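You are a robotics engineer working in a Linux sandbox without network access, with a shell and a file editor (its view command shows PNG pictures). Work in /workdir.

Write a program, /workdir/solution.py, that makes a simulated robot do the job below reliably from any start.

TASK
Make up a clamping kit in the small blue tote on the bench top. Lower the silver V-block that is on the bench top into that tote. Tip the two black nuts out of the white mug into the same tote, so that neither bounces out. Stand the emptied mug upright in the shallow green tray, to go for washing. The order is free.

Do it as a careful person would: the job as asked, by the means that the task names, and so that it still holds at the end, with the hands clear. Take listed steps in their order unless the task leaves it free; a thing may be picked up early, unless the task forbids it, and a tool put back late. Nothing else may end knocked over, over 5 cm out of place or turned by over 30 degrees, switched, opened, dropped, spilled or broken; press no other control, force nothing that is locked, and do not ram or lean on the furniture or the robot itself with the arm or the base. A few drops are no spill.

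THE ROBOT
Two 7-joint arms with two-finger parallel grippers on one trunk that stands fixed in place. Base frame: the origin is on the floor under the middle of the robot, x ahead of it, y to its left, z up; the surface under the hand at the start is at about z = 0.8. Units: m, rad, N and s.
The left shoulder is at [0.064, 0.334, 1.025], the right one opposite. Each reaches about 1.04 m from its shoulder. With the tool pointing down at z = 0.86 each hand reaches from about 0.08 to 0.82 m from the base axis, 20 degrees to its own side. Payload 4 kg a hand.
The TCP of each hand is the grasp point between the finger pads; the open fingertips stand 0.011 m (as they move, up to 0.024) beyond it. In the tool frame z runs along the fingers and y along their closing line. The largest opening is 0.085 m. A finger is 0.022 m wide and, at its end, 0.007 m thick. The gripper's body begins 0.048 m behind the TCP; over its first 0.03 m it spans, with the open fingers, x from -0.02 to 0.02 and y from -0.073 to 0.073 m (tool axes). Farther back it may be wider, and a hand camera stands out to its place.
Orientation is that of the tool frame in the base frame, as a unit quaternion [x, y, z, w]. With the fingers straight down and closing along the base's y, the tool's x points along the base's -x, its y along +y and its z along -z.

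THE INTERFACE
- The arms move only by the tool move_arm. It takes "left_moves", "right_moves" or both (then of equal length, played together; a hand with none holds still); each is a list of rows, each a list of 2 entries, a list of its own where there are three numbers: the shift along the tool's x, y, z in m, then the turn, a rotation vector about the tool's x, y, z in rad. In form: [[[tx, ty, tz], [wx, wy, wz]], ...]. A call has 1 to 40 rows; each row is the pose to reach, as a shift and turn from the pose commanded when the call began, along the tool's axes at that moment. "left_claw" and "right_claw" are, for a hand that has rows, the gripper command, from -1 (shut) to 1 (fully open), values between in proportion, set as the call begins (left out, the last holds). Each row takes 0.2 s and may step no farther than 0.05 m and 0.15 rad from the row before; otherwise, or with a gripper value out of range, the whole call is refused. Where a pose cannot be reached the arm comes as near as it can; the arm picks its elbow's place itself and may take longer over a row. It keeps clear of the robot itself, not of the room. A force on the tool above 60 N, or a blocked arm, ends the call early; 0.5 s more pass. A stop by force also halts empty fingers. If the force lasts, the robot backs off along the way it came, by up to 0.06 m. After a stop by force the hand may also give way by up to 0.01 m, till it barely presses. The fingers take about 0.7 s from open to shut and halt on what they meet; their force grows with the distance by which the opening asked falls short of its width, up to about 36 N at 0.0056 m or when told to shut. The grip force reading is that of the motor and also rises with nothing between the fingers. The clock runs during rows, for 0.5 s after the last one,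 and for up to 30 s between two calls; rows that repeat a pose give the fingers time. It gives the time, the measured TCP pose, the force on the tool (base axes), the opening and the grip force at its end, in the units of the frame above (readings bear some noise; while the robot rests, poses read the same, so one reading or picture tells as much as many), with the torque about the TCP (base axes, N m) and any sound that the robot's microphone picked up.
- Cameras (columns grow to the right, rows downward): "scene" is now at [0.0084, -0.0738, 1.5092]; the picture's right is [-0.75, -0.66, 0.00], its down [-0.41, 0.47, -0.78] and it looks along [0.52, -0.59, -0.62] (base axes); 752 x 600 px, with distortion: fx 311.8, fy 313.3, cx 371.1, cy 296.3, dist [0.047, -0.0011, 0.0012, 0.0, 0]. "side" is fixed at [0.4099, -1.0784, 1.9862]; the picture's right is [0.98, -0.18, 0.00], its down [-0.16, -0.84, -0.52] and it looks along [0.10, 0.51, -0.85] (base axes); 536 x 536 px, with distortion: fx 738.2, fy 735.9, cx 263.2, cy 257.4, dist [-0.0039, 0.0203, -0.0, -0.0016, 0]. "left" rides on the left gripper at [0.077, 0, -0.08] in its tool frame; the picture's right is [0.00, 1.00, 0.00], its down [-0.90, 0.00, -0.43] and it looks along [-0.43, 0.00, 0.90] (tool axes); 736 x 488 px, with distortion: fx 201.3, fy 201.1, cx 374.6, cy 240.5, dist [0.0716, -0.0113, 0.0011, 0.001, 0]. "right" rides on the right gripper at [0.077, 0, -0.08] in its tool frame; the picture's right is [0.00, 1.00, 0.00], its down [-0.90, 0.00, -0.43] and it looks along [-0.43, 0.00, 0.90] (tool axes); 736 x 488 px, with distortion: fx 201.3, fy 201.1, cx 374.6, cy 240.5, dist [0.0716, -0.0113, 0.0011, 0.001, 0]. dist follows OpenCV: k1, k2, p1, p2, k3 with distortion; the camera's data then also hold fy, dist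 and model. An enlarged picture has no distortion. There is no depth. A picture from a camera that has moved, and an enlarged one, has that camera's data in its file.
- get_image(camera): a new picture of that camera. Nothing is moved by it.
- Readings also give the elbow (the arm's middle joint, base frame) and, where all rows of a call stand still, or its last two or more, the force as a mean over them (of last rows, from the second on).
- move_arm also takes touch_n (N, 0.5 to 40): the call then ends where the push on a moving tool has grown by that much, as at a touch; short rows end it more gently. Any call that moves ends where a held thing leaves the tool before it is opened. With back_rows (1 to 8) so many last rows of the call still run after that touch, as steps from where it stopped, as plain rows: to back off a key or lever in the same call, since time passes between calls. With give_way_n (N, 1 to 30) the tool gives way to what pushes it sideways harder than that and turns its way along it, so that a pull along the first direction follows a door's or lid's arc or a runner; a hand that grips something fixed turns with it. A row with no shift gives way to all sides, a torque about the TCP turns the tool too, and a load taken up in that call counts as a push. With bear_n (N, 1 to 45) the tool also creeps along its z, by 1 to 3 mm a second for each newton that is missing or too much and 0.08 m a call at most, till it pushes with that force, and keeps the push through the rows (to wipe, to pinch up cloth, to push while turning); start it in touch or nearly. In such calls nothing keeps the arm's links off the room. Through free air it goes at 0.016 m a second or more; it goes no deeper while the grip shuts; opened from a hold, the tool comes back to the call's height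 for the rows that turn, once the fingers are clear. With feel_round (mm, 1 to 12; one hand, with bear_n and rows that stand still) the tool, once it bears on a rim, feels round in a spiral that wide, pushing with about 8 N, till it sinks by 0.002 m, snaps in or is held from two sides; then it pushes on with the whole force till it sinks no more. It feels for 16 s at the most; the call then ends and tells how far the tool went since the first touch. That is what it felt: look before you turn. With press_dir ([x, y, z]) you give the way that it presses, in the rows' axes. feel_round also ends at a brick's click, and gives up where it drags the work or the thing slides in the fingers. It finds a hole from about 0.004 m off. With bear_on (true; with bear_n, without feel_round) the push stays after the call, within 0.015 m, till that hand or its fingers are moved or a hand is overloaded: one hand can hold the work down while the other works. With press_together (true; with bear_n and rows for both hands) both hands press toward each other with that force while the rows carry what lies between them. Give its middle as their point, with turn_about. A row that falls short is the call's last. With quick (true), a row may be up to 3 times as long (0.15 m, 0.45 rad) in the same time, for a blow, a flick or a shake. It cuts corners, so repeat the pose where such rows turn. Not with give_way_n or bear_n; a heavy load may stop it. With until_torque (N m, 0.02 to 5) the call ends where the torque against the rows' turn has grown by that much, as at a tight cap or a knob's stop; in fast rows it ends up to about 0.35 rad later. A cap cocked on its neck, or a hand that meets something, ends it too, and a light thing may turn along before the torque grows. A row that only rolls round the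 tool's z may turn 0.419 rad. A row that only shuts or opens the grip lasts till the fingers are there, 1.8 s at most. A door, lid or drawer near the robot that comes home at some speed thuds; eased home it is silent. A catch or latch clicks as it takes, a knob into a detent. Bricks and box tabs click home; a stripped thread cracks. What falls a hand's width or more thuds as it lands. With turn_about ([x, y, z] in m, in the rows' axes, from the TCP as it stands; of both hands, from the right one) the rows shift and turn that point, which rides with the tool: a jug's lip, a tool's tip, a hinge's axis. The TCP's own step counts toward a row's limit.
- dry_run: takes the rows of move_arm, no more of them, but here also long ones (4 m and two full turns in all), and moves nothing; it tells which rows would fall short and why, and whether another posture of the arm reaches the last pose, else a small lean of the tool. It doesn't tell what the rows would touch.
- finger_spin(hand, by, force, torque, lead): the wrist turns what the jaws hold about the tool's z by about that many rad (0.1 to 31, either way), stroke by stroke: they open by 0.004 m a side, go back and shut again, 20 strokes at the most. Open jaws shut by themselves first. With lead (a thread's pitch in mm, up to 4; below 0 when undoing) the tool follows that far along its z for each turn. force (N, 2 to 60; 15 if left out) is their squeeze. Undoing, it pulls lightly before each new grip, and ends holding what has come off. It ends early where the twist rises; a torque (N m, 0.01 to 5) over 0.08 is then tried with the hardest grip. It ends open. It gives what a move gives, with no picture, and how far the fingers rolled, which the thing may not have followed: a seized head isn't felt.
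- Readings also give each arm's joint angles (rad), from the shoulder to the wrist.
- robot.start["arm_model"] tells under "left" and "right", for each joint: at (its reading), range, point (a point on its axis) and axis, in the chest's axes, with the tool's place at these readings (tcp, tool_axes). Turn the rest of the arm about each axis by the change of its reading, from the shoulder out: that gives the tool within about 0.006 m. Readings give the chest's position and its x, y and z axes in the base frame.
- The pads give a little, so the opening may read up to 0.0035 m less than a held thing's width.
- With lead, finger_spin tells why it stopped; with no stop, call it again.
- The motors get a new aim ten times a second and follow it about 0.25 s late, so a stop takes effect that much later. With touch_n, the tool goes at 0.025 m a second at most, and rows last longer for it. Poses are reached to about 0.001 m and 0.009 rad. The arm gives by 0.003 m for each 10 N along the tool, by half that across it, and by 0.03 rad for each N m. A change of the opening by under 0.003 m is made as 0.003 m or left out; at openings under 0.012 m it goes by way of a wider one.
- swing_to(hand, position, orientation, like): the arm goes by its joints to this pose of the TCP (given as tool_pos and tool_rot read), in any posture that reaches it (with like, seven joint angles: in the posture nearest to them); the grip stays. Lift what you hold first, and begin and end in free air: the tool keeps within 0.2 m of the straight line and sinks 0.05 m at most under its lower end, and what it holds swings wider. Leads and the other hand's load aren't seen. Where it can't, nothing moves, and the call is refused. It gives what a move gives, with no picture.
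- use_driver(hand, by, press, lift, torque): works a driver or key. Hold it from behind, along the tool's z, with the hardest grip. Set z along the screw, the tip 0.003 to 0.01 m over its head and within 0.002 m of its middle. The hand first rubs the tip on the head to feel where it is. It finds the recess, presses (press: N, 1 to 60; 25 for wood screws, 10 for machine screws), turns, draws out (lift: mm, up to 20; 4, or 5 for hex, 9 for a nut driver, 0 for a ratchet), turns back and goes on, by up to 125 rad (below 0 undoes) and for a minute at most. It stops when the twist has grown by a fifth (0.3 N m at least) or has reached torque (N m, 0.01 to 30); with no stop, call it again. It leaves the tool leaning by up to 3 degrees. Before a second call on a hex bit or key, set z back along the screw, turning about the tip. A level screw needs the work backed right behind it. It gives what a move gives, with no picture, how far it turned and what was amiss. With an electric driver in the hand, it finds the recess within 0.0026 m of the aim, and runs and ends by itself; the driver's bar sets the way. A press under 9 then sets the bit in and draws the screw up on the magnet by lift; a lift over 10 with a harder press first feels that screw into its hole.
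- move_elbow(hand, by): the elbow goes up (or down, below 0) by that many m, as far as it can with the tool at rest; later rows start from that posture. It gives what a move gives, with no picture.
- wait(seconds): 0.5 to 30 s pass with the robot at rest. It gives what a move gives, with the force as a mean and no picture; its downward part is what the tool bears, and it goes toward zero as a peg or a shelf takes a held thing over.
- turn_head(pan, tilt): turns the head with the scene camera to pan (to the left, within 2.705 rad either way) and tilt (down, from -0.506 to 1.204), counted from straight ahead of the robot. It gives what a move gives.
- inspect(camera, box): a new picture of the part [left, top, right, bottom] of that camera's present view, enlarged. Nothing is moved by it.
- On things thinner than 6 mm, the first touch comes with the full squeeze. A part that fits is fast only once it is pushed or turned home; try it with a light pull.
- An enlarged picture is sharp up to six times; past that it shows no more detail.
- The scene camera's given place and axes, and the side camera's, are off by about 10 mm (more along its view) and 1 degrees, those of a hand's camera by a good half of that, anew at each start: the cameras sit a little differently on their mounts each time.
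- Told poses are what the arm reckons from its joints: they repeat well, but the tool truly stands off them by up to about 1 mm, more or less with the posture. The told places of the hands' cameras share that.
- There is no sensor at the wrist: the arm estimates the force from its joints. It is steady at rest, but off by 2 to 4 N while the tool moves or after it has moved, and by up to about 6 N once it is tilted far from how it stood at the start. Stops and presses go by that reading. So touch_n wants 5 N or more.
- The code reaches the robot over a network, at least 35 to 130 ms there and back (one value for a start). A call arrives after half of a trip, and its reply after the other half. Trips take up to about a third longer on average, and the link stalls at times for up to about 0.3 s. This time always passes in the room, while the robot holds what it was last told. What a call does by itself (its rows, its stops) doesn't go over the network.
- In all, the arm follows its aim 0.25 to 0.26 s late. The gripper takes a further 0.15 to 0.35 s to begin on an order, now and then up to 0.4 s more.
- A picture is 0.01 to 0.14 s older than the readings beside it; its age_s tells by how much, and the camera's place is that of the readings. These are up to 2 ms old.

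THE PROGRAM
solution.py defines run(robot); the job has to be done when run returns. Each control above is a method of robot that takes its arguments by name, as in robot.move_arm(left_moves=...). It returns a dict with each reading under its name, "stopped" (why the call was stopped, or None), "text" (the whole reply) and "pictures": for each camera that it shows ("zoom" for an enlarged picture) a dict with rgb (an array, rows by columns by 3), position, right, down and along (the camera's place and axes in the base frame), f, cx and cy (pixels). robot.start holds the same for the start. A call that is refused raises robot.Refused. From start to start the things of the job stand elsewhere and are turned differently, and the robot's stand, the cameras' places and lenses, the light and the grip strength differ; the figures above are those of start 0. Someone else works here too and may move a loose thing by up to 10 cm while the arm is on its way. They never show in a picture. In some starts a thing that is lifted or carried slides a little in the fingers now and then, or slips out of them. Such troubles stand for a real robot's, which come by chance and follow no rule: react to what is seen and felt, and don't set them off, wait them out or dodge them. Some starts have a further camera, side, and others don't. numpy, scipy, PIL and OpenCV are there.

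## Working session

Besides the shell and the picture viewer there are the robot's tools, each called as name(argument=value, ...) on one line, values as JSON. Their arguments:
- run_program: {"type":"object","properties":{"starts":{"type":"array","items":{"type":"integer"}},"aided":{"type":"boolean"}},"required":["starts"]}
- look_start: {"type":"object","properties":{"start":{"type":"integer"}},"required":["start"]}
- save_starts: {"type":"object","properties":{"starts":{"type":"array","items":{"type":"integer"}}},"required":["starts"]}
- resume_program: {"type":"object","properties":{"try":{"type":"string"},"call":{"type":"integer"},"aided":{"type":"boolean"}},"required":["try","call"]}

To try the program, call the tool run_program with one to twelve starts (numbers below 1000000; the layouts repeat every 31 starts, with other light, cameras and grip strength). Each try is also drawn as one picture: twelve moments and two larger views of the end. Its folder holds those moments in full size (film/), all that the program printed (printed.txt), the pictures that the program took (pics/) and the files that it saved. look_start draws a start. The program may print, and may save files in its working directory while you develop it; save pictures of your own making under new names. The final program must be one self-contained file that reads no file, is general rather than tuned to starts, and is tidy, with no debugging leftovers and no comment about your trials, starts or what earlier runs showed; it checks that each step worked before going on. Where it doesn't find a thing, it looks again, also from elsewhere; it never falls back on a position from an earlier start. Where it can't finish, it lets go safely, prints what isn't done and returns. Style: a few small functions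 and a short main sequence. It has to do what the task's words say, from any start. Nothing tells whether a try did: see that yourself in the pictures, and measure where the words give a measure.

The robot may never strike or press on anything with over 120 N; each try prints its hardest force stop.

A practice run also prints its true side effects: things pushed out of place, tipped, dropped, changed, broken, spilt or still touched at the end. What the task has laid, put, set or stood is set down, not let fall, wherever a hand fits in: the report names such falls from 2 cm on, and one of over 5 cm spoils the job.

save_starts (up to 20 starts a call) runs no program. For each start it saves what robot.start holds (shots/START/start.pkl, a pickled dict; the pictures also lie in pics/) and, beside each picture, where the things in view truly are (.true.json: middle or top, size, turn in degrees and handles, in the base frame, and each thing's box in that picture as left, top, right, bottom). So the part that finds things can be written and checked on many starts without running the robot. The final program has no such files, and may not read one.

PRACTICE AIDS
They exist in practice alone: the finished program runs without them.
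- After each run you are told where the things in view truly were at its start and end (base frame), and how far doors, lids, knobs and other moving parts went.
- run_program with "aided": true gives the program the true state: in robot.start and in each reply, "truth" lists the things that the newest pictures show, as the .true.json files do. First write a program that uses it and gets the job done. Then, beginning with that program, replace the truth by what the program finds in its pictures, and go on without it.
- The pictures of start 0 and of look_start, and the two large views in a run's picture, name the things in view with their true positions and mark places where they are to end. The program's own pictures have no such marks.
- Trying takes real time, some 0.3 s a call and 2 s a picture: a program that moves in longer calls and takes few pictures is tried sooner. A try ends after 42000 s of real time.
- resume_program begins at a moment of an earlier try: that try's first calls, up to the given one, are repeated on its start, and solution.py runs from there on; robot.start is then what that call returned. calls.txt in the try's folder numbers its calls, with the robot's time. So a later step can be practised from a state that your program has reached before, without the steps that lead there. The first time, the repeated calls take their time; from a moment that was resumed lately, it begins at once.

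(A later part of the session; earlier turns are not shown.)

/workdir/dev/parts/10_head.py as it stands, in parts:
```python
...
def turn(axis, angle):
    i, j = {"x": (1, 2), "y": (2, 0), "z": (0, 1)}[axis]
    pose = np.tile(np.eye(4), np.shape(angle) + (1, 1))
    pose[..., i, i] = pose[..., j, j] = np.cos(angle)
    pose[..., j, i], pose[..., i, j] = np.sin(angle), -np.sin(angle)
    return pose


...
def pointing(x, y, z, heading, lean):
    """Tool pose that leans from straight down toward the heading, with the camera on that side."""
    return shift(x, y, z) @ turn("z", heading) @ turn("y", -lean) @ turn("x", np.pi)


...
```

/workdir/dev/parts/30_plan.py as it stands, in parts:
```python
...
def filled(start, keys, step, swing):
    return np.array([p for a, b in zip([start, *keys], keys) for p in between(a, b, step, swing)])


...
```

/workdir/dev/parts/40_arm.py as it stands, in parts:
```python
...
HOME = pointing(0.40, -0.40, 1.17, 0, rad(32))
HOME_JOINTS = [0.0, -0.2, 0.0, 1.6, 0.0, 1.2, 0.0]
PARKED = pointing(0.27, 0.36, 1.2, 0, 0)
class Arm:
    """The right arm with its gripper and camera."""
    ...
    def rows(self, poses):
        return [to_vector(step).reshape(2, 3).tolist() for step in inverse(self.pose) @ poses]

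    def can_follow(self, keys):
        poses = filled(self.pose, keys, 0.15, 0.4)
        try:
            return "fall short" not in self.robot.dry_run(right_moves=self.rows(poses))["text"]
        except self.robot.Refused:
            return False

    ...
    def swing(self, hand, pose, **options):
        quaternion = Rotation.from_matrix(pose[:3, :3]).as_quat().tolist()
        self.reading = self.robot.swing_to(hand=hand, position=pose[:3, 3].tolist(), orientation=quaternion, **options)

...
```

View /workdir/dev/m.png

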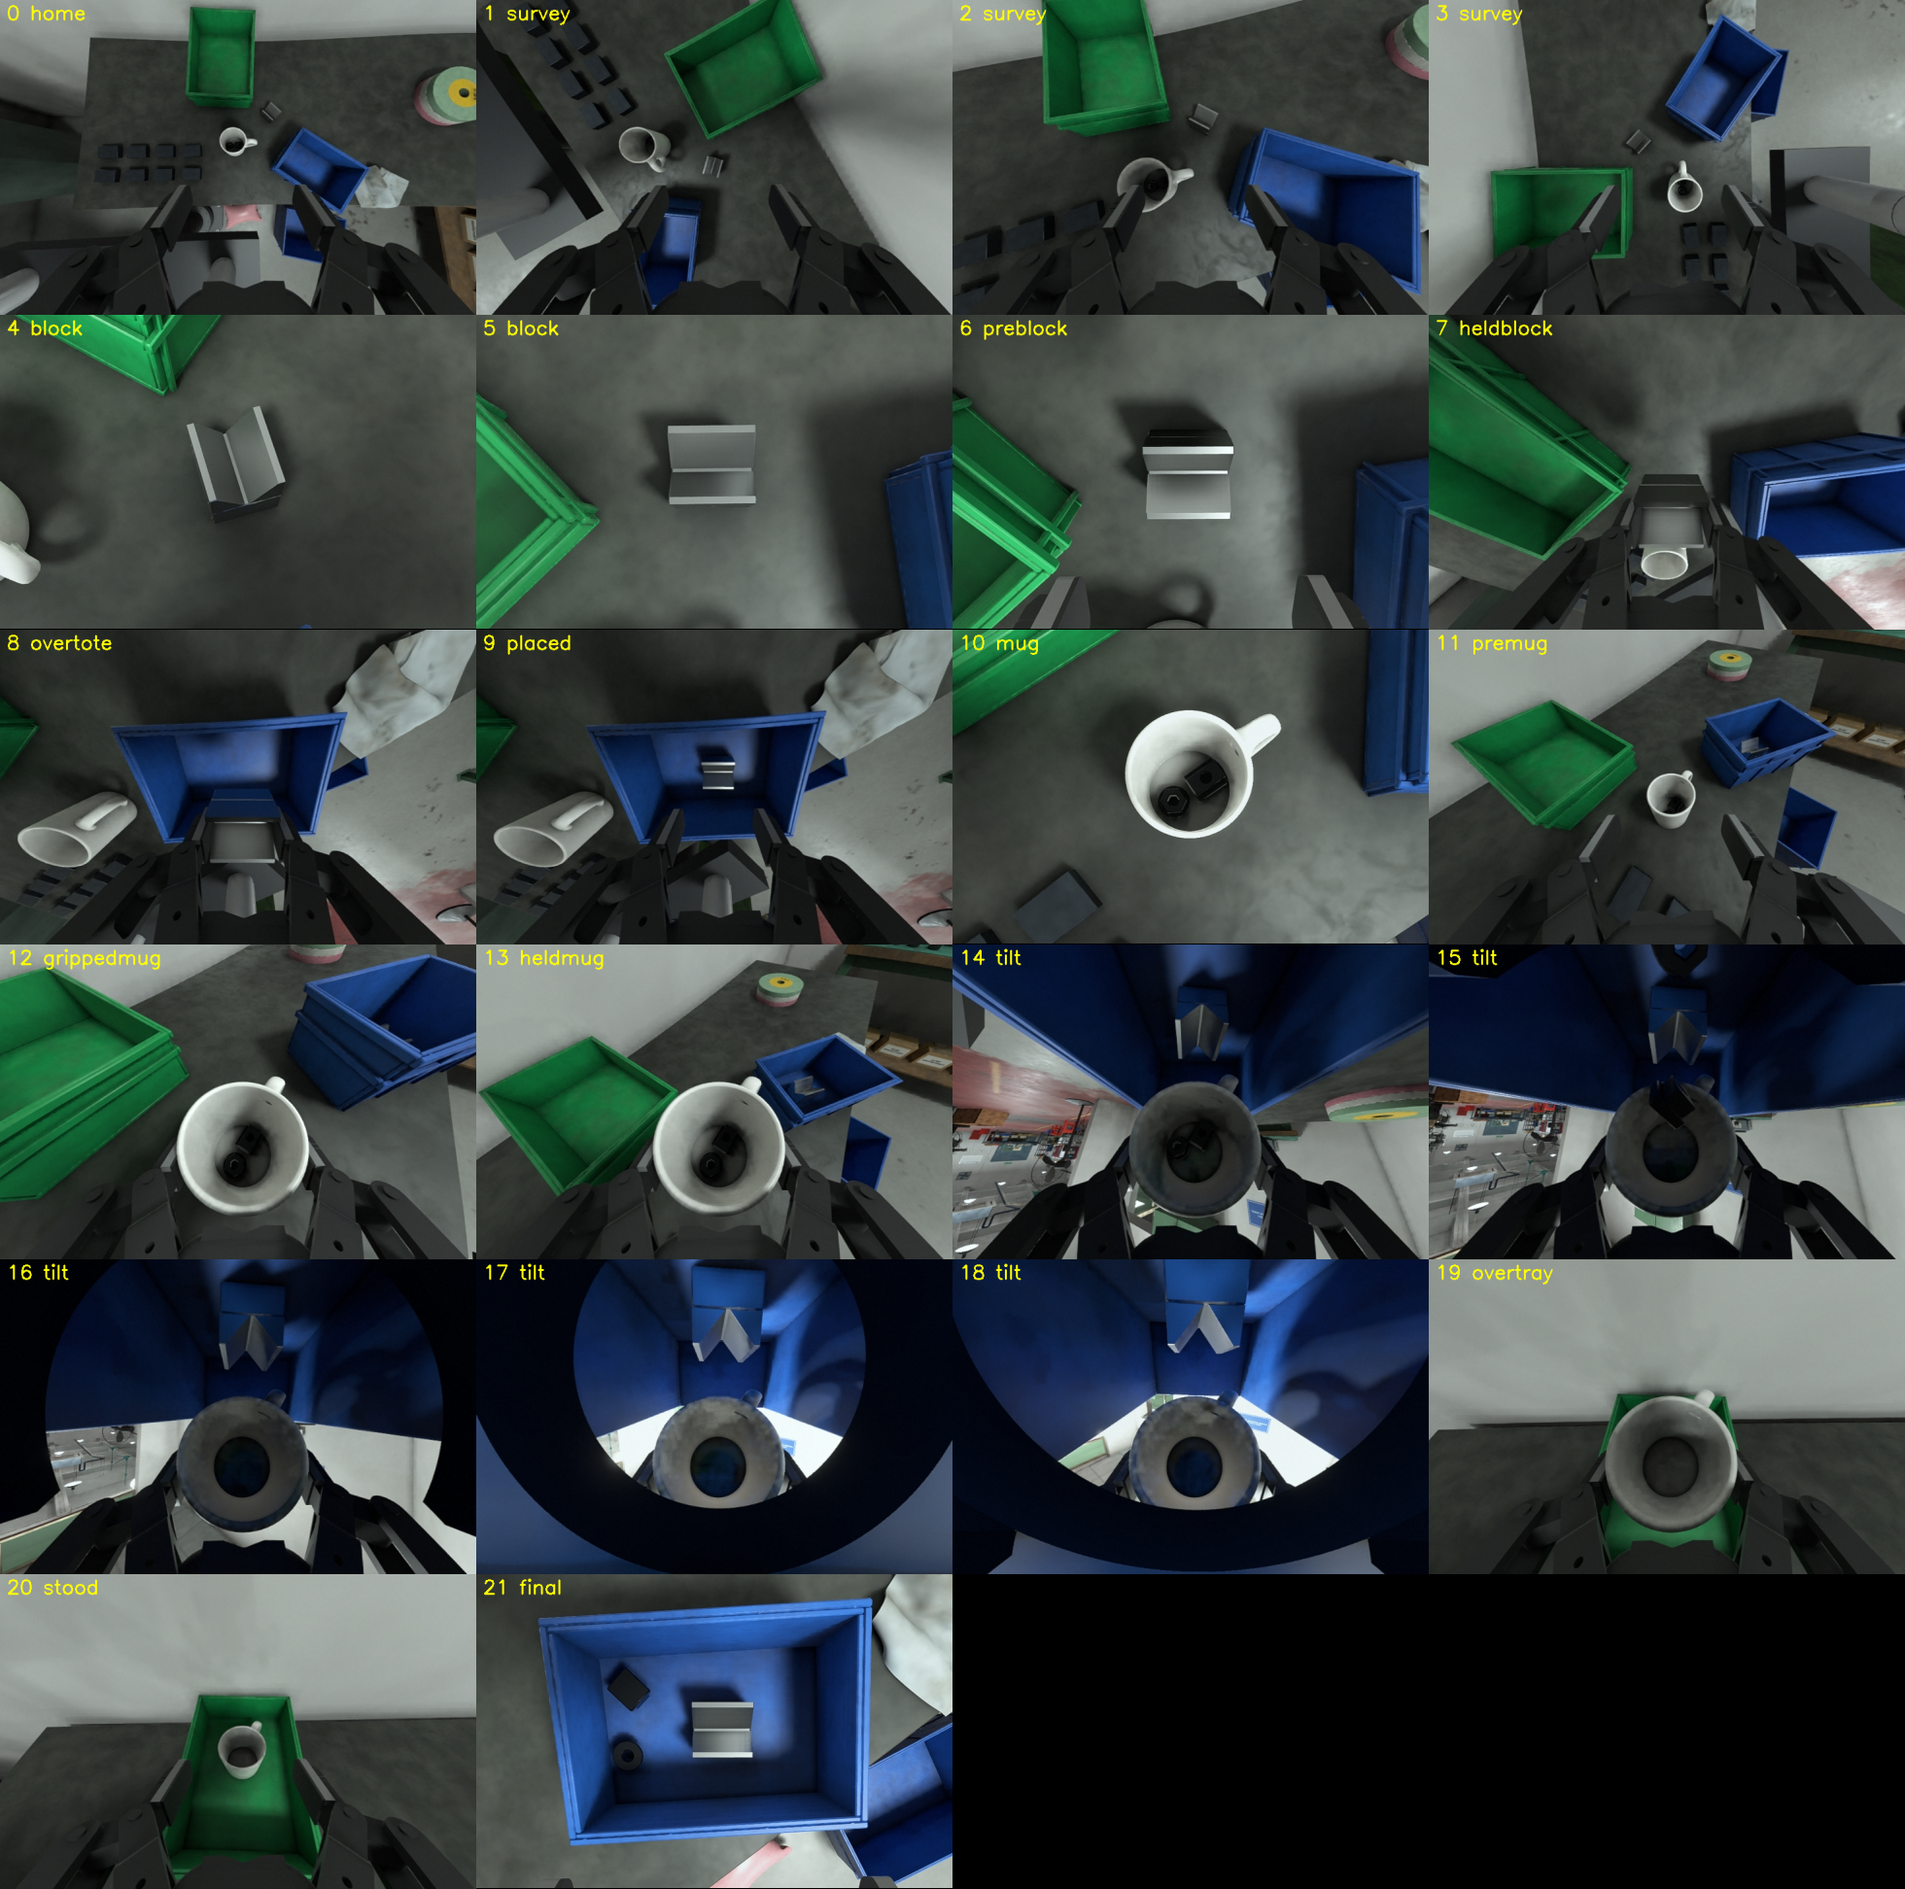

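```bash
cd /workdir/dev; cat > exp_main.py <<'E'

import pickle
def run(robot):
    arm=Arm(robot);rng=np.random.default_rng(int(abs(robot.start['right_tool_pos'][0])*1e4))
    arm.swing('left',PARKED,like=[0,-0.1,0,1.6,0,1.6,0]);arm.swing('right',HOME,like=HOME_JOINTS)
    L=[]
    for k in range(14):
        tgt=pointing(rng.uniform(.45,.65),rng.uniform(-.7,-.25),rng.uniform(1.03,1.12),rng.uniform(-1.3,1.0),rng.uniform(0.1,1.1))@turn('z',rng.uniform(-1.5,1.5)*(k%3==2))
        if not arm.can_follow([tgt]): continue
        poses=filled(arm.pose,[tgt],0.035,0.11)
        for part in np.array_split(poses,max(1,len(poses)//(1 if k%2 else 5))):
            q0=arm.reading['right_joint angles'];p0=arm.pose
            arm.reading=robot.move_arm(right_moves=arm.rows(part))
            L.append((q0,p0,part,arm.reading['right_joint angles'],arm.reading['right_elbow']))
    for by in (0.05,-0.1,0.2):
        q0=arm.reading['right_joint angles'];e0=arm.reading['right_elbow'];arm.reading=robot.move_elbow(hand='right',by=by);print(q0,e0,arm.reading['right_joint angles'],arm.reading['right_elbow'],arm.reading['text'][-200:])
    pickle.dump((robot.start['arm_model'],L),open('log.pkl','wb'))
E
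cat parts/10_head.py parts/30_plan.py parts/40_arm.py exp_main.py > ../solution.py
```

```text
(no output)
```

run_program(starts=[0,1], aided=true)

```text
start 0: the program ran to its end; ended at 109 s after 106 calls; force stops 0; side effects: none; picture: runs/007_start0/film.png
truly, at the start (base frame, m): vee block middle [0.623, -0.506, 0.82], turned 45.0 degrees; small parts tote middle [0.424, -0.622, 0.85], turned 54.0 degrees; mug middle [0.51, -0.394, 0.847], turned -90.0 degrees; flange nut middle [0.51, -0.36, 0.815], turned -90.0 degrees; finished parts tote top [0.799, -0.34, 0.805], turned 177.0 degrees; die block middle [0.49, -0.046, 0.81], turned -88.0 degrees; die block middle [0.41, -0.047, 0.81], turned -89.0 degrees; die block middle [0.49, -0.135, 0.81], turned -89.0 degrees; die block middle [0.41, -0.135, 0.81], turned -90.0 degrees; die block middle [0.49, 0.042, 0.81], turned -88.0 degrees; die block middle [0.41, 0.043, 0.81], turned -93.0 degrees; die block middle [0.49, -0.227, 0.81], turned -86.0 degrees; die block middle [0.411, -0.228, 0.81], turned -91.0 degrees
truly, at the end (base frame, m): vee block middle [0.623, -0.506, 0.82], turned 45.0 degrees; small parts tote middle [0.424, -0.622, 0.85], turned 54.0 degrees; mug middle [0.51, -0.394, 0.847], turned -90.0 degrees; tee nut middle [0.51, -0.392, 0.816], turned -90.0 degrees; flange nut middle [0.51, -0.36, 0.815], turned -90.0 degrees; finished parts tote top [0.799, -0.34, 0.805], turned 177.0 degrees; die block middle [0.49, -0.227, 0.81], turned -86.0 degrees; die block middle [0.411, -0.228, 0.81], turned -91.0 degrees; die block middle [0.49, -0.135, 0.81], turned -89.0 degrees; finished parts tote middle [0.799, -0.34, 0.84], turned 177.0 degrees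; die block middle [0.41, -0.135, 0.81], turned -90.0 degrees; die block middle [0.49, -0.046, 0.81], turned -88.0 degrees; die block middle [0.41, -0.047, 0.81], turned -89.0 degrees; grinding room bench first drawer middle [0.496, -0.287, 0.671], slid to 0.0 (shut 0.0, open 0.372)
truly, parts that move: grinding room bench first drawer slides from 0 (shut) to 372 (open) mm: 0 at the start, 0 to 0 on the way, 0 at the end
[0.361, 0.377, 0.564, 1.318, -0.262, 1.36, 0.398] [0.21, -0.2799, 1.415] [0.363, 0.375, 0.565, 1.318, -0.262, 1.36, 0.396] [0.21, -0.2799, 1.415] right hand out of reach, approached as far as the arm can: row 1
chest position: [-0.0001, -0.0, 1.0248]
chest axes: [[1.0, 0.0, 0.0], [0.0, 1.0, 0.0], [0.0, 0.0, 1.0]]
head pan, tilt: [-0.853, 0.668]
[0.363, 0.375, 0.565, 1.318, -0.262, 1.36, 0.396] [0.21, -0.2799, 1.415] [0.756, 0.803, 1.723, 1.332, -0.963, 1.752, 0.918] [0.2919, -0.1281, 1.3121] 963, 1.752, 0.918]
right_elbow: [0.2919, -0.1281, 1.3121]
chest position: [-0.0002, -0.0, 1.0248]
chest axes: [[1.0, 0.0, 0.0001], [0.0, 1.0, 0.0], [-0.0001, 0.0, 1.0]]
head pan, tilt: [-0.853, 0.668]
[0.756, 0.803, 1.723, 1.332, -0.963, 1.752, 0.918] [0.2919, -0.1281, 1.3121] [0.218, 0.36, 0.339, 1.307, -0.169, 1.347, 0.321] [0.2081, -0.3031, 1.4179] right hand out of reach, approached as far as the arm can: row 1
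chest position: [-0.0001, -0.0, 1.0248]
chest axes: [[1.0, 0.0, 0.0], [0.0, 1.0, 0.0], [0.0, 0.0, 1.0]]
head pan, tilt: [-0.853, 0.668]

start 1: the program ran to its end; ended at 85 s after 83 calls; force stops 0; side effects: none; picture: runs/007_start1/film.png
truly, at the start (base frame, m): vee block middle [0.823, -0.5, 0.82], turned -100.0 degrees; small parts tote middle [0.574, -0.66, 0.85], turned 22.0 degrees; mug middle [0.554, -0.438, 0.847], turned -90.0 degrees; tee nut middle [0.554, -0.436, 0.816], turned -90.0 degrees; flange nut middle [0.554, -0.404, 0.815], turned -90.0 degrees; finished parts tote top [0.76, -0.199, 0.805], turned -139.0 degrees; die block middle [0.455, -0.091, 0.81], turned -89.0 degrees; die block middle [0.454, -0.001, 0.81], turned -93.0 degrees; die block middle [0.534, -0.09, 0.81], turned -88.0 degrees; die block middle [0.534, -0.002, 0.81], turned -88.0 degrees; die block middle [0.455, -0.179, 0.81], turned -90.0 degrees; die block middle [0.535, -0.179, 0.81], turned -89.0 degrees; die block middle [0.456, -0.272, 0.81], turned -91.0 degrees; die block middle [0.534, -0.271, 0.81], turned -86.0 degrees
truly, at the end (base frame, m): vee block middle [0.823, -0.5, 0.82], turned -100.0 degrees; small parts tote middle [0.574, -0.66, 0.85], turned 22.0 degrees; mug middle [0.554, -0.438, 0.847], turned -90.0 degrees; tee nut middle [0.554, -0.436, 0.816], turned -90.0 degrees; flange nut middle [0.554, -0.404, 0.815], turned -90.0 degrees; finished parts tote top [0.76, -0.199, 0.805], turned -139.0 degrees; die block middle [0.534, -0.271, 0.81], turned -86.0 degrees; die block middle [0.456, -0.272, 0.81], turned -91.0 degrees; die block middle [0.535, -0.179, 0.81], turned -89.0 degrees; finished parts tote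 middle [0.76, -0.199, 0.84], turned -139.0 degrees; die block middle [0.455, -0.179, 0.81], turned -90.0 degrees; grinding room bench first drawer middle [0.496, -0.287, 0.671], slid to 0.0 (shut 0.0, open 0.372); die block middle [0.534, -0.09, 0.81], turned -88.0 degrees
truly, parts that move: grinding room bench first drawer slides from 0 (shut) to 372 (open) mm: 0 at the start, 0 to 0 on the way, 0 at the end
[-0.49, 0.257, -0.216, 1.796, -0.154, 0.525, 0.344] [0.1499, -0.3851, 1.4319] [-0.49, 0.257, -0.216, 1.796, -0.154, 0.525, 0.342] [0.15, -0.3841, 1.432] 
right hand out of reach, approached as far as the arm can: row 1
chest position: [-0.0001, 0.0, 1.0248]
chest axes: [[1.0, 0.0, 0.0], [0.0, 1.0, 0.0], [0.0, 0.0, 1.0]]
head pan, tilt: [-0.562, 0.688]
[-0.49, 0.257, -0.216, 1.796, -0.154, 0.525, 0.342] [0.15, -0.3841, 1.432] [-1.204, 0.773, -1.569, 1.773, 1.159, 0.948, -0.719] [0.153, -0.6042, 1.3309] .773, 1.159, 0.948, -0.719]
right_elbow: [0.153, -0.6042, 1.3309]
chest position: [-0.0001, 0.0, 1.0248]
chest axes: [[1.0, 0.0, 0.0], [0.0, 1.0, 0.0], [0.0, 0.0, 1.0]]
head pan, tilt: [-0.562, 0.688]
[-1.204, 0.773, -1.569, 1.773, 1.159, 0.948, -0.719] [0.153, -0.6042, 1.3309] [-0.805, 0.307, -0.628, 1.785, 0.145, 0.525, 0.086] [0.141, -0.4241, 1.4271] 
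right hand out of reach, approached as far as the arm can: row 1
chest position: [-0.0001, 0.0, 1.0248]
chest axes: [[1.0, 0.0, 0.0], [0.0, 1.0, 0.0], [0.0, 0.0, 1.0]]
head pan, tilt: [-0.562, 0.688]
```

```bash
cd /workdir/dev; ls -la . parts; cat parts/10_head.py parts/30_plan.py
```

```text
.:
total 12776
drwxr-xr-x 3 agent agent    4096 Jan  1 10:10 .
drwxr-xr-x 7 agent agent    4096 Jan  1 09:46 ..
-rw-r--r-- 1 agent agent    6163 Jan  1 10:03 aided_main.py
-rw-r--r-- 1 agent agent    1149 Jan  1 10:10 exp_main.py
-rw-r--r-- 1 agent agent 4108235 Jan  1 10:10 m.png
-rw-r--r-- 1 agent agent 4139879 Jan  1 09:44 m1.png
-rw-r--r-- 1 agent agent 4779204 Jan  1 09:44 m2.png
-rw-r--r-- 1 agent agent     765 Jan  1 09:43 mont.py
drwxr-xr-x 2 agent agent    4096 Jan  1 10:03 parts
-rw-r--r-- 1 agent agent     496 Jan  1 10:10 showlog.py
-rw-r--r-- 1 agent agent    1902 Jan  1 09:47 t1.py
-rw-r--r-- 1 agent agent    2089 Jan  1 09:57 t2.py
-rw-r--r-- 1 agent agent    1381 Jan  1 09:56 t3.py
-rw-r--r-- 1 agent agent     772 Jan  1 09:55 t4.py
-rw-r--r-- 1 agent agent    1481 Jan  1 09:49 util.py

parts:
total 28
drwxr-xr-x 2 agent agent  4096 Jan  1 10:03 .
drwxr-xr-x 3 agent agent  4096 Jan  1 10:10 ..
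-rw-r--r-- 1 agent agent  2753 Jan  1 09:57 10_head.py
-rw-r--r-- 1 agent agent 11754 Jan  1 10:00 30_plan.py
-rw-r--r-- 1 agent agent  3516 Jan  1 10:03 40_arm.py
"""Make up the clamping kit: V-block into the blue tote, nuts tipped in after it, mug into the green tray.

The right hand does the work and its camera does the looking. Poses are 4 x 4 matrices in the base frame.
"""
import itertools
from collections import namedtuple

import cv2
import numpy as np
from scipy.optimize import least_squares
from scipy.spatial.transform import Rotation

BENCH = 0.8
SIZE = {"tote": np.array([0.200, 0.140, 0.100]), "tray": np.array([0.280, 0.200, 0.080]),
        "block": np.array([0.050, 0.044, 0.040]), "mug": np.array([0.078, 0.078, 0.095])}
BIN_WALL, BIN_FLOOR = 0.009, 0.005
MUG_R, MUG_H, HANDLE_OUT = 0.039, 0.095, 0.077
OPEN, BLOCK_OPENING = 0.085, 0.066
SHOULDER, UPPER_ARM, FOREARM, HAND = np.array([0.062, -0.333, 1.025]), 0.421, 0.314, 0.310
UP = np.array([0.0, 0.0, 1.0])
rad = np.radians


class Trouble(Exception):
    """A step did not work; the message says how."""


# ---------------------------------------------------------------- poses

def shift(x=0.0, y=0.0, z=0.0):
    xyz = np.stack(np.broadcast_arrays(x, y, z), -1)
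    pose = np.tile(np.eye(4), xyz.shape[:-1] + (1, 1))
    pose[..., :3, 3] = xyz
    return pose


def turn(axis, angle):
    i, j = {"x": (1, 2), "y": (2, 0), "z": (0, 1)}[axis]
    pose = np.tile(np.eye(4), np.shape(angle) + (1, 1))
    pose[..., i, i] = pose[..., j, j] = np.cos(angle)
    pose[..., j, i], pose[..., i, j] = np.sin(angle), -np.sin(angle)
    return pose


def from_vector(six):
    pose = shift(*six[:3])
    pose[:3, :3] = Rotation.from_rotvec(six[3:]).as_matrix()
    return pose


def to_vector(pose):
    return np.r_[pose[:3, 3], Rotation.from_matrix(pose[:3, :3]).as_rotvec()]


def standing(x, y, yaw, z=BENCH):
    """Pose of a thing, whose origin is the middle of its foot."""
    return shift(x, y, z) @ turn("z", yaw)


def pointing(x, y, z, heading, lean):
    """Tool pose that leans from straight down toward the heading, with the camera on that side."""
    return shift(x, y, z) @ turn("z", heading) @ turn("y", -lean) @ turn("x", np.pi)


def apply(pose, points):
    return points @ np.swapaxes(pose[..., :3, :3], -1, -2) + pose[..., None, :3, 3]


inverse = np.linalg.inv


def unit(v):
    return v / (np.linalg.norm(v, axis=-1, keepdims=True) + 1e-12)


def wrap(angle):
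    return (angle + np.pi) % (2 * np.pi) - np.pi


def yaw_of(pose):
    return np.arctan2(pose[..., 1, 0], pose[..., 0, 0])


def bearing(pose):
    """Direction from the shoulder to a pose."""
    return np.arctan2(pose[..., 1, 3] - SHOULDER[1], pose[..., 0, 3] - SHOULDER[0])


def grid(*axes):
    return [a.ravel() for a in np.meshgrid(*axes, indexing="ij")]


def span(half, step):
    return np.arange(-round(half / step), round(half / step) + 1) * step


# ---------------------------------------------------------------- room to move

def balls(radius, xs, ys, zs):
    x, y, z = grid(xs, ys, zs)
    return np.c_[x, y, z, np.full(len(x), radius)]


def hand_balls(width):
    """The hand at this opening as balls (x, y, z, radius) in the tool frame."""
    swing = np.arcsin((width / 2 - 0.0055) / 0.0575)
    knuckle = np.array([width / 2 + 0.0077, 0.0575 * np.cos(swing) - 0.077])
    outer = knuckle + [0.018, -0.0065]
    crank = np.array([0.031, -0.083]) + 0.032 * np.array([np.sin(swing + 0.99), np.cos(swing + 0.99)])
    pad = np.array([width / 2 + 0.007, knuckle[1]])
    links = [(pad + [0, 0.038], pad + [0, 0.011], 0.005, 4), ([0.013, -0.077], knuckle, 0.013, 6),
             (knuckle + [0.004, 0.003], outer, 0.007, 3), (outer, crank, 0.007, 6)]
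    parts = [balls(0.007, [-half, half], [-y, y], [z])
             for first, last, half, count in links for y, z in np.linspace(first, last, count)]
    ring = np.arange(12) * np.pi / 6
    parts += [np.c_[0.029 * np.cos(ring), 0.029 * np.sin(ring), np.full((12, 2), [-0.111, 0.010])],
              balls(0.040, [0], [0], np.linspace(-0.135, -0.215, 4)), balls(0.050, [0], [0], [-0.25, -0.28, -0.31]),
              balls(0.015, [0], [-0.027, 0.027], [-0.085]), balls(0.014, [0], [-0.011, 0.011], [-0.062]),
              balls(0.006, [-0.051], [-0.012, 0, 0.012], [-0.086, -0.096, -0.106, -0.116]),
              balls(0.006, [-0.036], [-0.012, 0, 0.012], [-0.086]),
              balls(0.021, [0.079], [0], [-0.1]), balls(0.013, [0.055], [0], [-0.118]),
              balls(0.020, [0.055], [-0.035, 0, 0.035], [-0.152])]
    return np.vstack(parts)


def thing_balls(name):
    if name == "block":
        return balls(0.003, *[np.linspace(-h, h, 4) for h in SIZE[name][:2] / 2 - 0.002], [0.002, 0.02, 0.038])
    angle, z = grid(np.arange(16) * np.pi / 8, np.linspace(0.005, MUG_H - 0.005, 6))
    body = np.c_[0.033 * np.cos(angle), 0.033 * np.sin(angle), z, np.full(len(z), 0.007)]
    return np.vstack([body, balls(0.008, [0.052, HANDLE_OUT - 0.007], [0], np.linspace(0.03, 0.08, 4))])


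def loaded_hand(width, name, grip):
    """Hand and held thing as balls; grip is the thing's pose in the tool frame."""
    load = thing_balls(name)
    return np.vstack([hand_balls(width), np.c_[apply(grip, load[:, :3]), load[:, 3]]])


def outside(*excess):
    """Signed distance to a solid, from how far a point lies beyond each of its bounds."""
    return np.sqrt(sum(np.maximum(e, 0) ** 2 for e in excess)) + np.minimum(np.maximum.reduce(excess), 0)


def distance(name, points):
    """Signed distance from points, in a thing's own frame, to that thing."""
    x, y, z = np.moveaxis(points, -1, 0)
    if name == "wall":
        return np.where(z > 0.28, -0.015, 0.025) - x
    if name == "handle":
        return outside(abs(x - 0.056) - 0.021, abs(y) - 0.008, z - 0.089)
    if name == "mug":
        return np.minimum(outside(np.hypot(x, y) - MUG_R, z - MUG_H), distance("handle", points))
    length, width, height = SIZE[name]
    if name == "block":
        return outside(abs(x) - length / 2, abs(y) - width / 2, z - height)
    ring = abs(outside(abs(x) - (length - BIN_WALL) / 2, abs(y) - (width - BIN_WALL) / 2)) - BIN_WALL / 2
    return outside(ring, z - height)


def clearance(poses, body, obstacles):
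    """Least gap between the balls of a body and the obstacles, for each tool pose."""
    flat = poses.reshape(-1, 4, 4)
    gaps = np.full(len(flat), np.inf)
    for first in range(0, len(flat), 2000):
        part = slice(first, first + 2000)
        for name, place in obstacles.items():
            points = apply((inverse(place) @ flat[part]).astype(np.float32), body[:, :3].astype(np.float32))
            gaps[part] = np.minimum(gaps[part], (distance(name, points) - body[:, 3]).min(-1))
    return gaps.reshape(poses.shape[:-2])


def strain(poses):
    """How near to its joint limits the arm must go for each pose: 0 at ease, 1 and more out of reach."""
    across, along = poses[..., :3, 1], poses[..., :3, 2]
    wrist = poses[..., :3, 3] - HAND * along - SHOULDER
    length = np.linalg.norm(wrist, axis=-1, keepdims=True)
    line = wrist / length
    ahead = (UPPER_ARM ** 2 - FOREARM ** 2 + length ** 2) / (2 * length)
    aside = np.sqrt(np.maximum(UPPER_ARM ** 2 - ahead ** 2, 1e-4))
    side = unit(np.cross(UP, line))
    best = np.inf
    for swivel in span(0.8, 0.4):
        elbow = ahead * line + aside * (np.cos(swivel) * np.cross(line, side) + np.sin(swivel) * side)
        forearm = unit(wrist - elbow)
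        bend = np.arccos(np.clip((forearm * along).sum(-1), -1, 1))
        roll = np.arccos(np.clip(-(unit(np.cross(forearm, along)) * across).sum(-1), -1, 1))
        best = np.minimum(best, np.maximum((bend - 1.7) / 0.3, (roll - 2.2) / 0.8).clip(0) + 0.2 * abs(swivel))
    return np.maximum.reduce([best, (length[..., 0] - 0.70) / 0.033, (0.33 - length[..., 0]) / 0.07])


def others(world, *names):
    return {name: place for name, place in world.items() if name not in names}


def angle_between(a, b):
    return np.arccos((((a[..., :3, :3] * b[..., :3, :3]).sum((-1, -2)) - 1) / 2).clip(-1, 1))


def between(a, b, step, swing):
    """Poses that lead evenly from a to b."""
    move, spin = b[:3, 3] - a[:3, 3], to_vector(inverse(a) @ b)[3:]
    count = int(max(np.linalg.norm(move) / step, np.linalg.norm(spin) / swing)) + 1
    return [shift(*move * t) @ a @ from_vector(np.r_[0, 0, 0, spin * t]) for t in np.arange(1, count + 1) / count]


def filled(start, keys, step, swing):
    return np.array([p for a, b in zip([start, *keys], keys) for p in between(a, b, step, swing)])


def plans(build, bounds, body, obstacles, tries=8):
    """Yield tool paths that are free and in reach, the best first and each turned unlike those before it.

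    build turns columns of free parameters, drawn within bounds, into paths and their costs.
    """
    random, (low, high), given = np.random.default_rng(0), np.array(bounds).T, []
    for _ in range(tries):
        choices = random.uniform(low, high, (8000, len(low)))
        for spread in (0.12, 0.08, 0.06, 0.04, 0.03, 0.02, 0.01, 0.0):
            paths, cost = build(*choices.T)
            effort = strain(paths).max(-1)
            cost = cost + effort.clip(0, 1) ** 2 + 20 * (effort - 0.9).clip(0)
            cost += sum(30 * (angle_between(paths[:, -1], end) < 0.3) for end in given)
            near = np.argsort(cost)[:1200]
            gap = clearance(paths[near], body, obstacles).min(-1)
            order = np.argsort(cost[near] + 4 * (1 - gap / 0.016).clip(0) ** 2)[:50]
            best, elite = near[order[0]], choices[near[order]]
            drift = spread * (high - low) * random.normal(size=(20, *elite.shape))
            choices = np.vstack([elite, *np.clip(elite + drift * (random.random(drift.shape) < 0.6), low, high)])
        given.append(paths[best, -1])
        if effort[best] < 1 and gap[order[0]] > -0.002:
            yield paths[best]


def from_above(poses, rises, backs):
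    """Paths that come down to each pose from above, and from behind by backs for each metre of height."""
    back = (unit(poses[:, :3, 0] * [1, 1, 0]) * backs[:, None])[:, None] * rises[:, None]
    return shift(-back[..., 0], -back[..., 1], rises) @ poses[:, None]


# ---------------------------------------------------------------- plans

def block_grasps(world):
    block, tote = world["block"], world["tote"]
    leans = rad(np.arange(0, 36, 5))
    short = strain(pointing(tote[0, 3], tote[1, 3], BENCH + 0.1, bearing(tote), leans)) > 0.7
    fitting = rad(5) * short.sum()

    def build(quarter, skew, lean, side, height, ahead, back):
        heading = yaw_of(block) + np.floor(quarter) * np.pi / 2
        poses = standing(block[0, 3], block[1, 3], heading + skew, block[2, 3] + height)
        poses = poses @ turn("x", side) @ pointing(ahead - 0.008 * np.sin(lean), 0, 0, 0, lean)
        cost = (2 * abs(lean - fitting) + 0.1 * abs(wrap(heading - bearing(block))) + 3 * abs(skew) + 5 * abs(side)
                + 60 * abs(height - 0.032) + 60 * abs(ahead))
        return from_above(poses, np.array([0.125, 0.09, 0.06, 0.04, 0.02, 0]), back), cost + 0.5 * back

    bounds = [(0, 3.999), (-0.25, 0.25), (0, rad(62)), (-0.2, 0.2), (0.031, 0.038), (-0.008, 0.008), (0, 0.6)]
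    return plans(build, bounds, hand_balls(BLOCK_OPENING), others(world, "block"))


def lowerings(world, name, target, grip, width, spot_cost, slack):
    """Paths that lower the held thing to the floor of a bin, out of level by slack times 35 degrees at most."""
    hinge = np.arctan2(*inverse(grip)[1::-1, 1]) + np.pi / 2
    length, breadth, depth = SIZE[target]
    corners = balls(0, [-0.025, 0.025], [-0.022, 0.022], [0])[:, :3]

    def build(x, y, heading, tip, side, back):
        tilt = turn("x", side * slack) @ turn("y", tip * slack) @ turn("z", -hinge)
        foot = BIN_FLOOR - apply(tilt, corners)[..., 2].min(-1)
        yaw = heading + bearing(world[target]) - yaw_of(world[target])
        poses = world[target] @ standing(x, y, yaw, foot) @ tilt @ inverse(grip)
        cost = spot_cost(x, y) + 3 * abs(tip) + 5 * abs(side) + 0.1 * abs(heading) + 0.5 * back
        return from_above(poses, np.linspace(depth + 0.02, 0, 8), back), cost

    bounds = [(0.04 - length / 2, length / 2 - 0.04), (0.035 - breadth / 2, breadth / 2 - 0.035), (-2.2, 2.2),
              (-0.2, 0.6), (-0.22, 0.22), (0, 0.5)]
    return plans(build, bounds, loaded_hand(width, name, grip), others(world, name))


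def block_lowerings(world, grip, width):
    return lowerings(world, "block", "tote", grip, width + 0.006, lambda x, y: 0.6 - 12 * abs(x), slack=1)


def mug_lowerings(world, grip):
    return lowerings(world, "mug", "tray", grip, OPEN, lambda x, y: 4 * np.hypot(x, y), slack=0)


def mug_grasps(world):
    """Paths to a slanted hold across the mug, just under its rim and clear of the handle."""
    mug = world["mug"]

    def build(heading, lean):
        poses = pointing(mug[0, 3], mug[1, 3], mug[2, 3] + MUG_H - 0.026, heading + bearing(mug), lean)
        back = np.array([0.09, 0.09, 0.065, 0.045, 0.025, 0]) + 0.004
        paths = shift(z=np.array([0.06, 0, 0, 0, 0, 0])) @ poses[:, None] @ shift(z=-back)
        return paths, 6 * (rad(56) - lean) + 0.3 * abs(heading)

    return plans(build, [(-2.6, 2.6), rad([42, 56])], hand_balls(OPEN), {**others(world, "mug"), "handle": mug})


TILTS = rad([80, 90, 100, 110, 120, 130, 140])


def pourings(world, grip):
    """Paths that tip the held mug about its lip, low over the free part of the tote."""
    tote = world["tote"]
    far_side = np.arctan2(*inverse(grip)[1::-1, 2])

    def build(x, y, heading, roll, height, rise):
        yaw = heading + np.pi + bearing(tote) - yaw_of(tote)
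        flight = np.stack([np.c_[x + d * np.cos(yaw), y + d * np.sin(yaw), 0 * x + 0.03] for d in (0, 0.03, 0.06)])
        room = (SIZE["tote"][:2] / 2 - BIN_WALL - abs(flight[..., :2])).min((0, 2))
        apart = distance("block", apply(inverse(world["block"]) @ tote, flight[1:])).min(0)
        cost = 5 * (1 - room / 0.045).clip(0) ** 2 + (1 - apart / 0.03).clip(0, 1) + 50 * height + 5 * rise
        heights = SIZE["tote"][2] + height[:, None] + rise[:, None] * np.array([1, 1, 0.5, 0, 0, 0, 0])
        lips = tote @ standing(x[:, None], y[:, None], yaw[:, None], heights + 0.04 * (TILTS < rad(85)))
        in_mug = shift(-MUG_R, 0, -MUG_H) @ turn("z", roll - far_side) @ inverse(grip)
        return lips @ turn("y", TILTS) @ in_mug[:, None], cost + 0.15 * abs(heading)

    bounds = [(-0.07, 0.07), (-0.04, 0.04), (-2.0, 2.0), (-0.9, 0.9), (-0.03, 0.07), (0, 0.06)]
    return plans(build, bounds, loaded_hand(0.078, "mug", grip), others(world, "mug"), tries=14)
```

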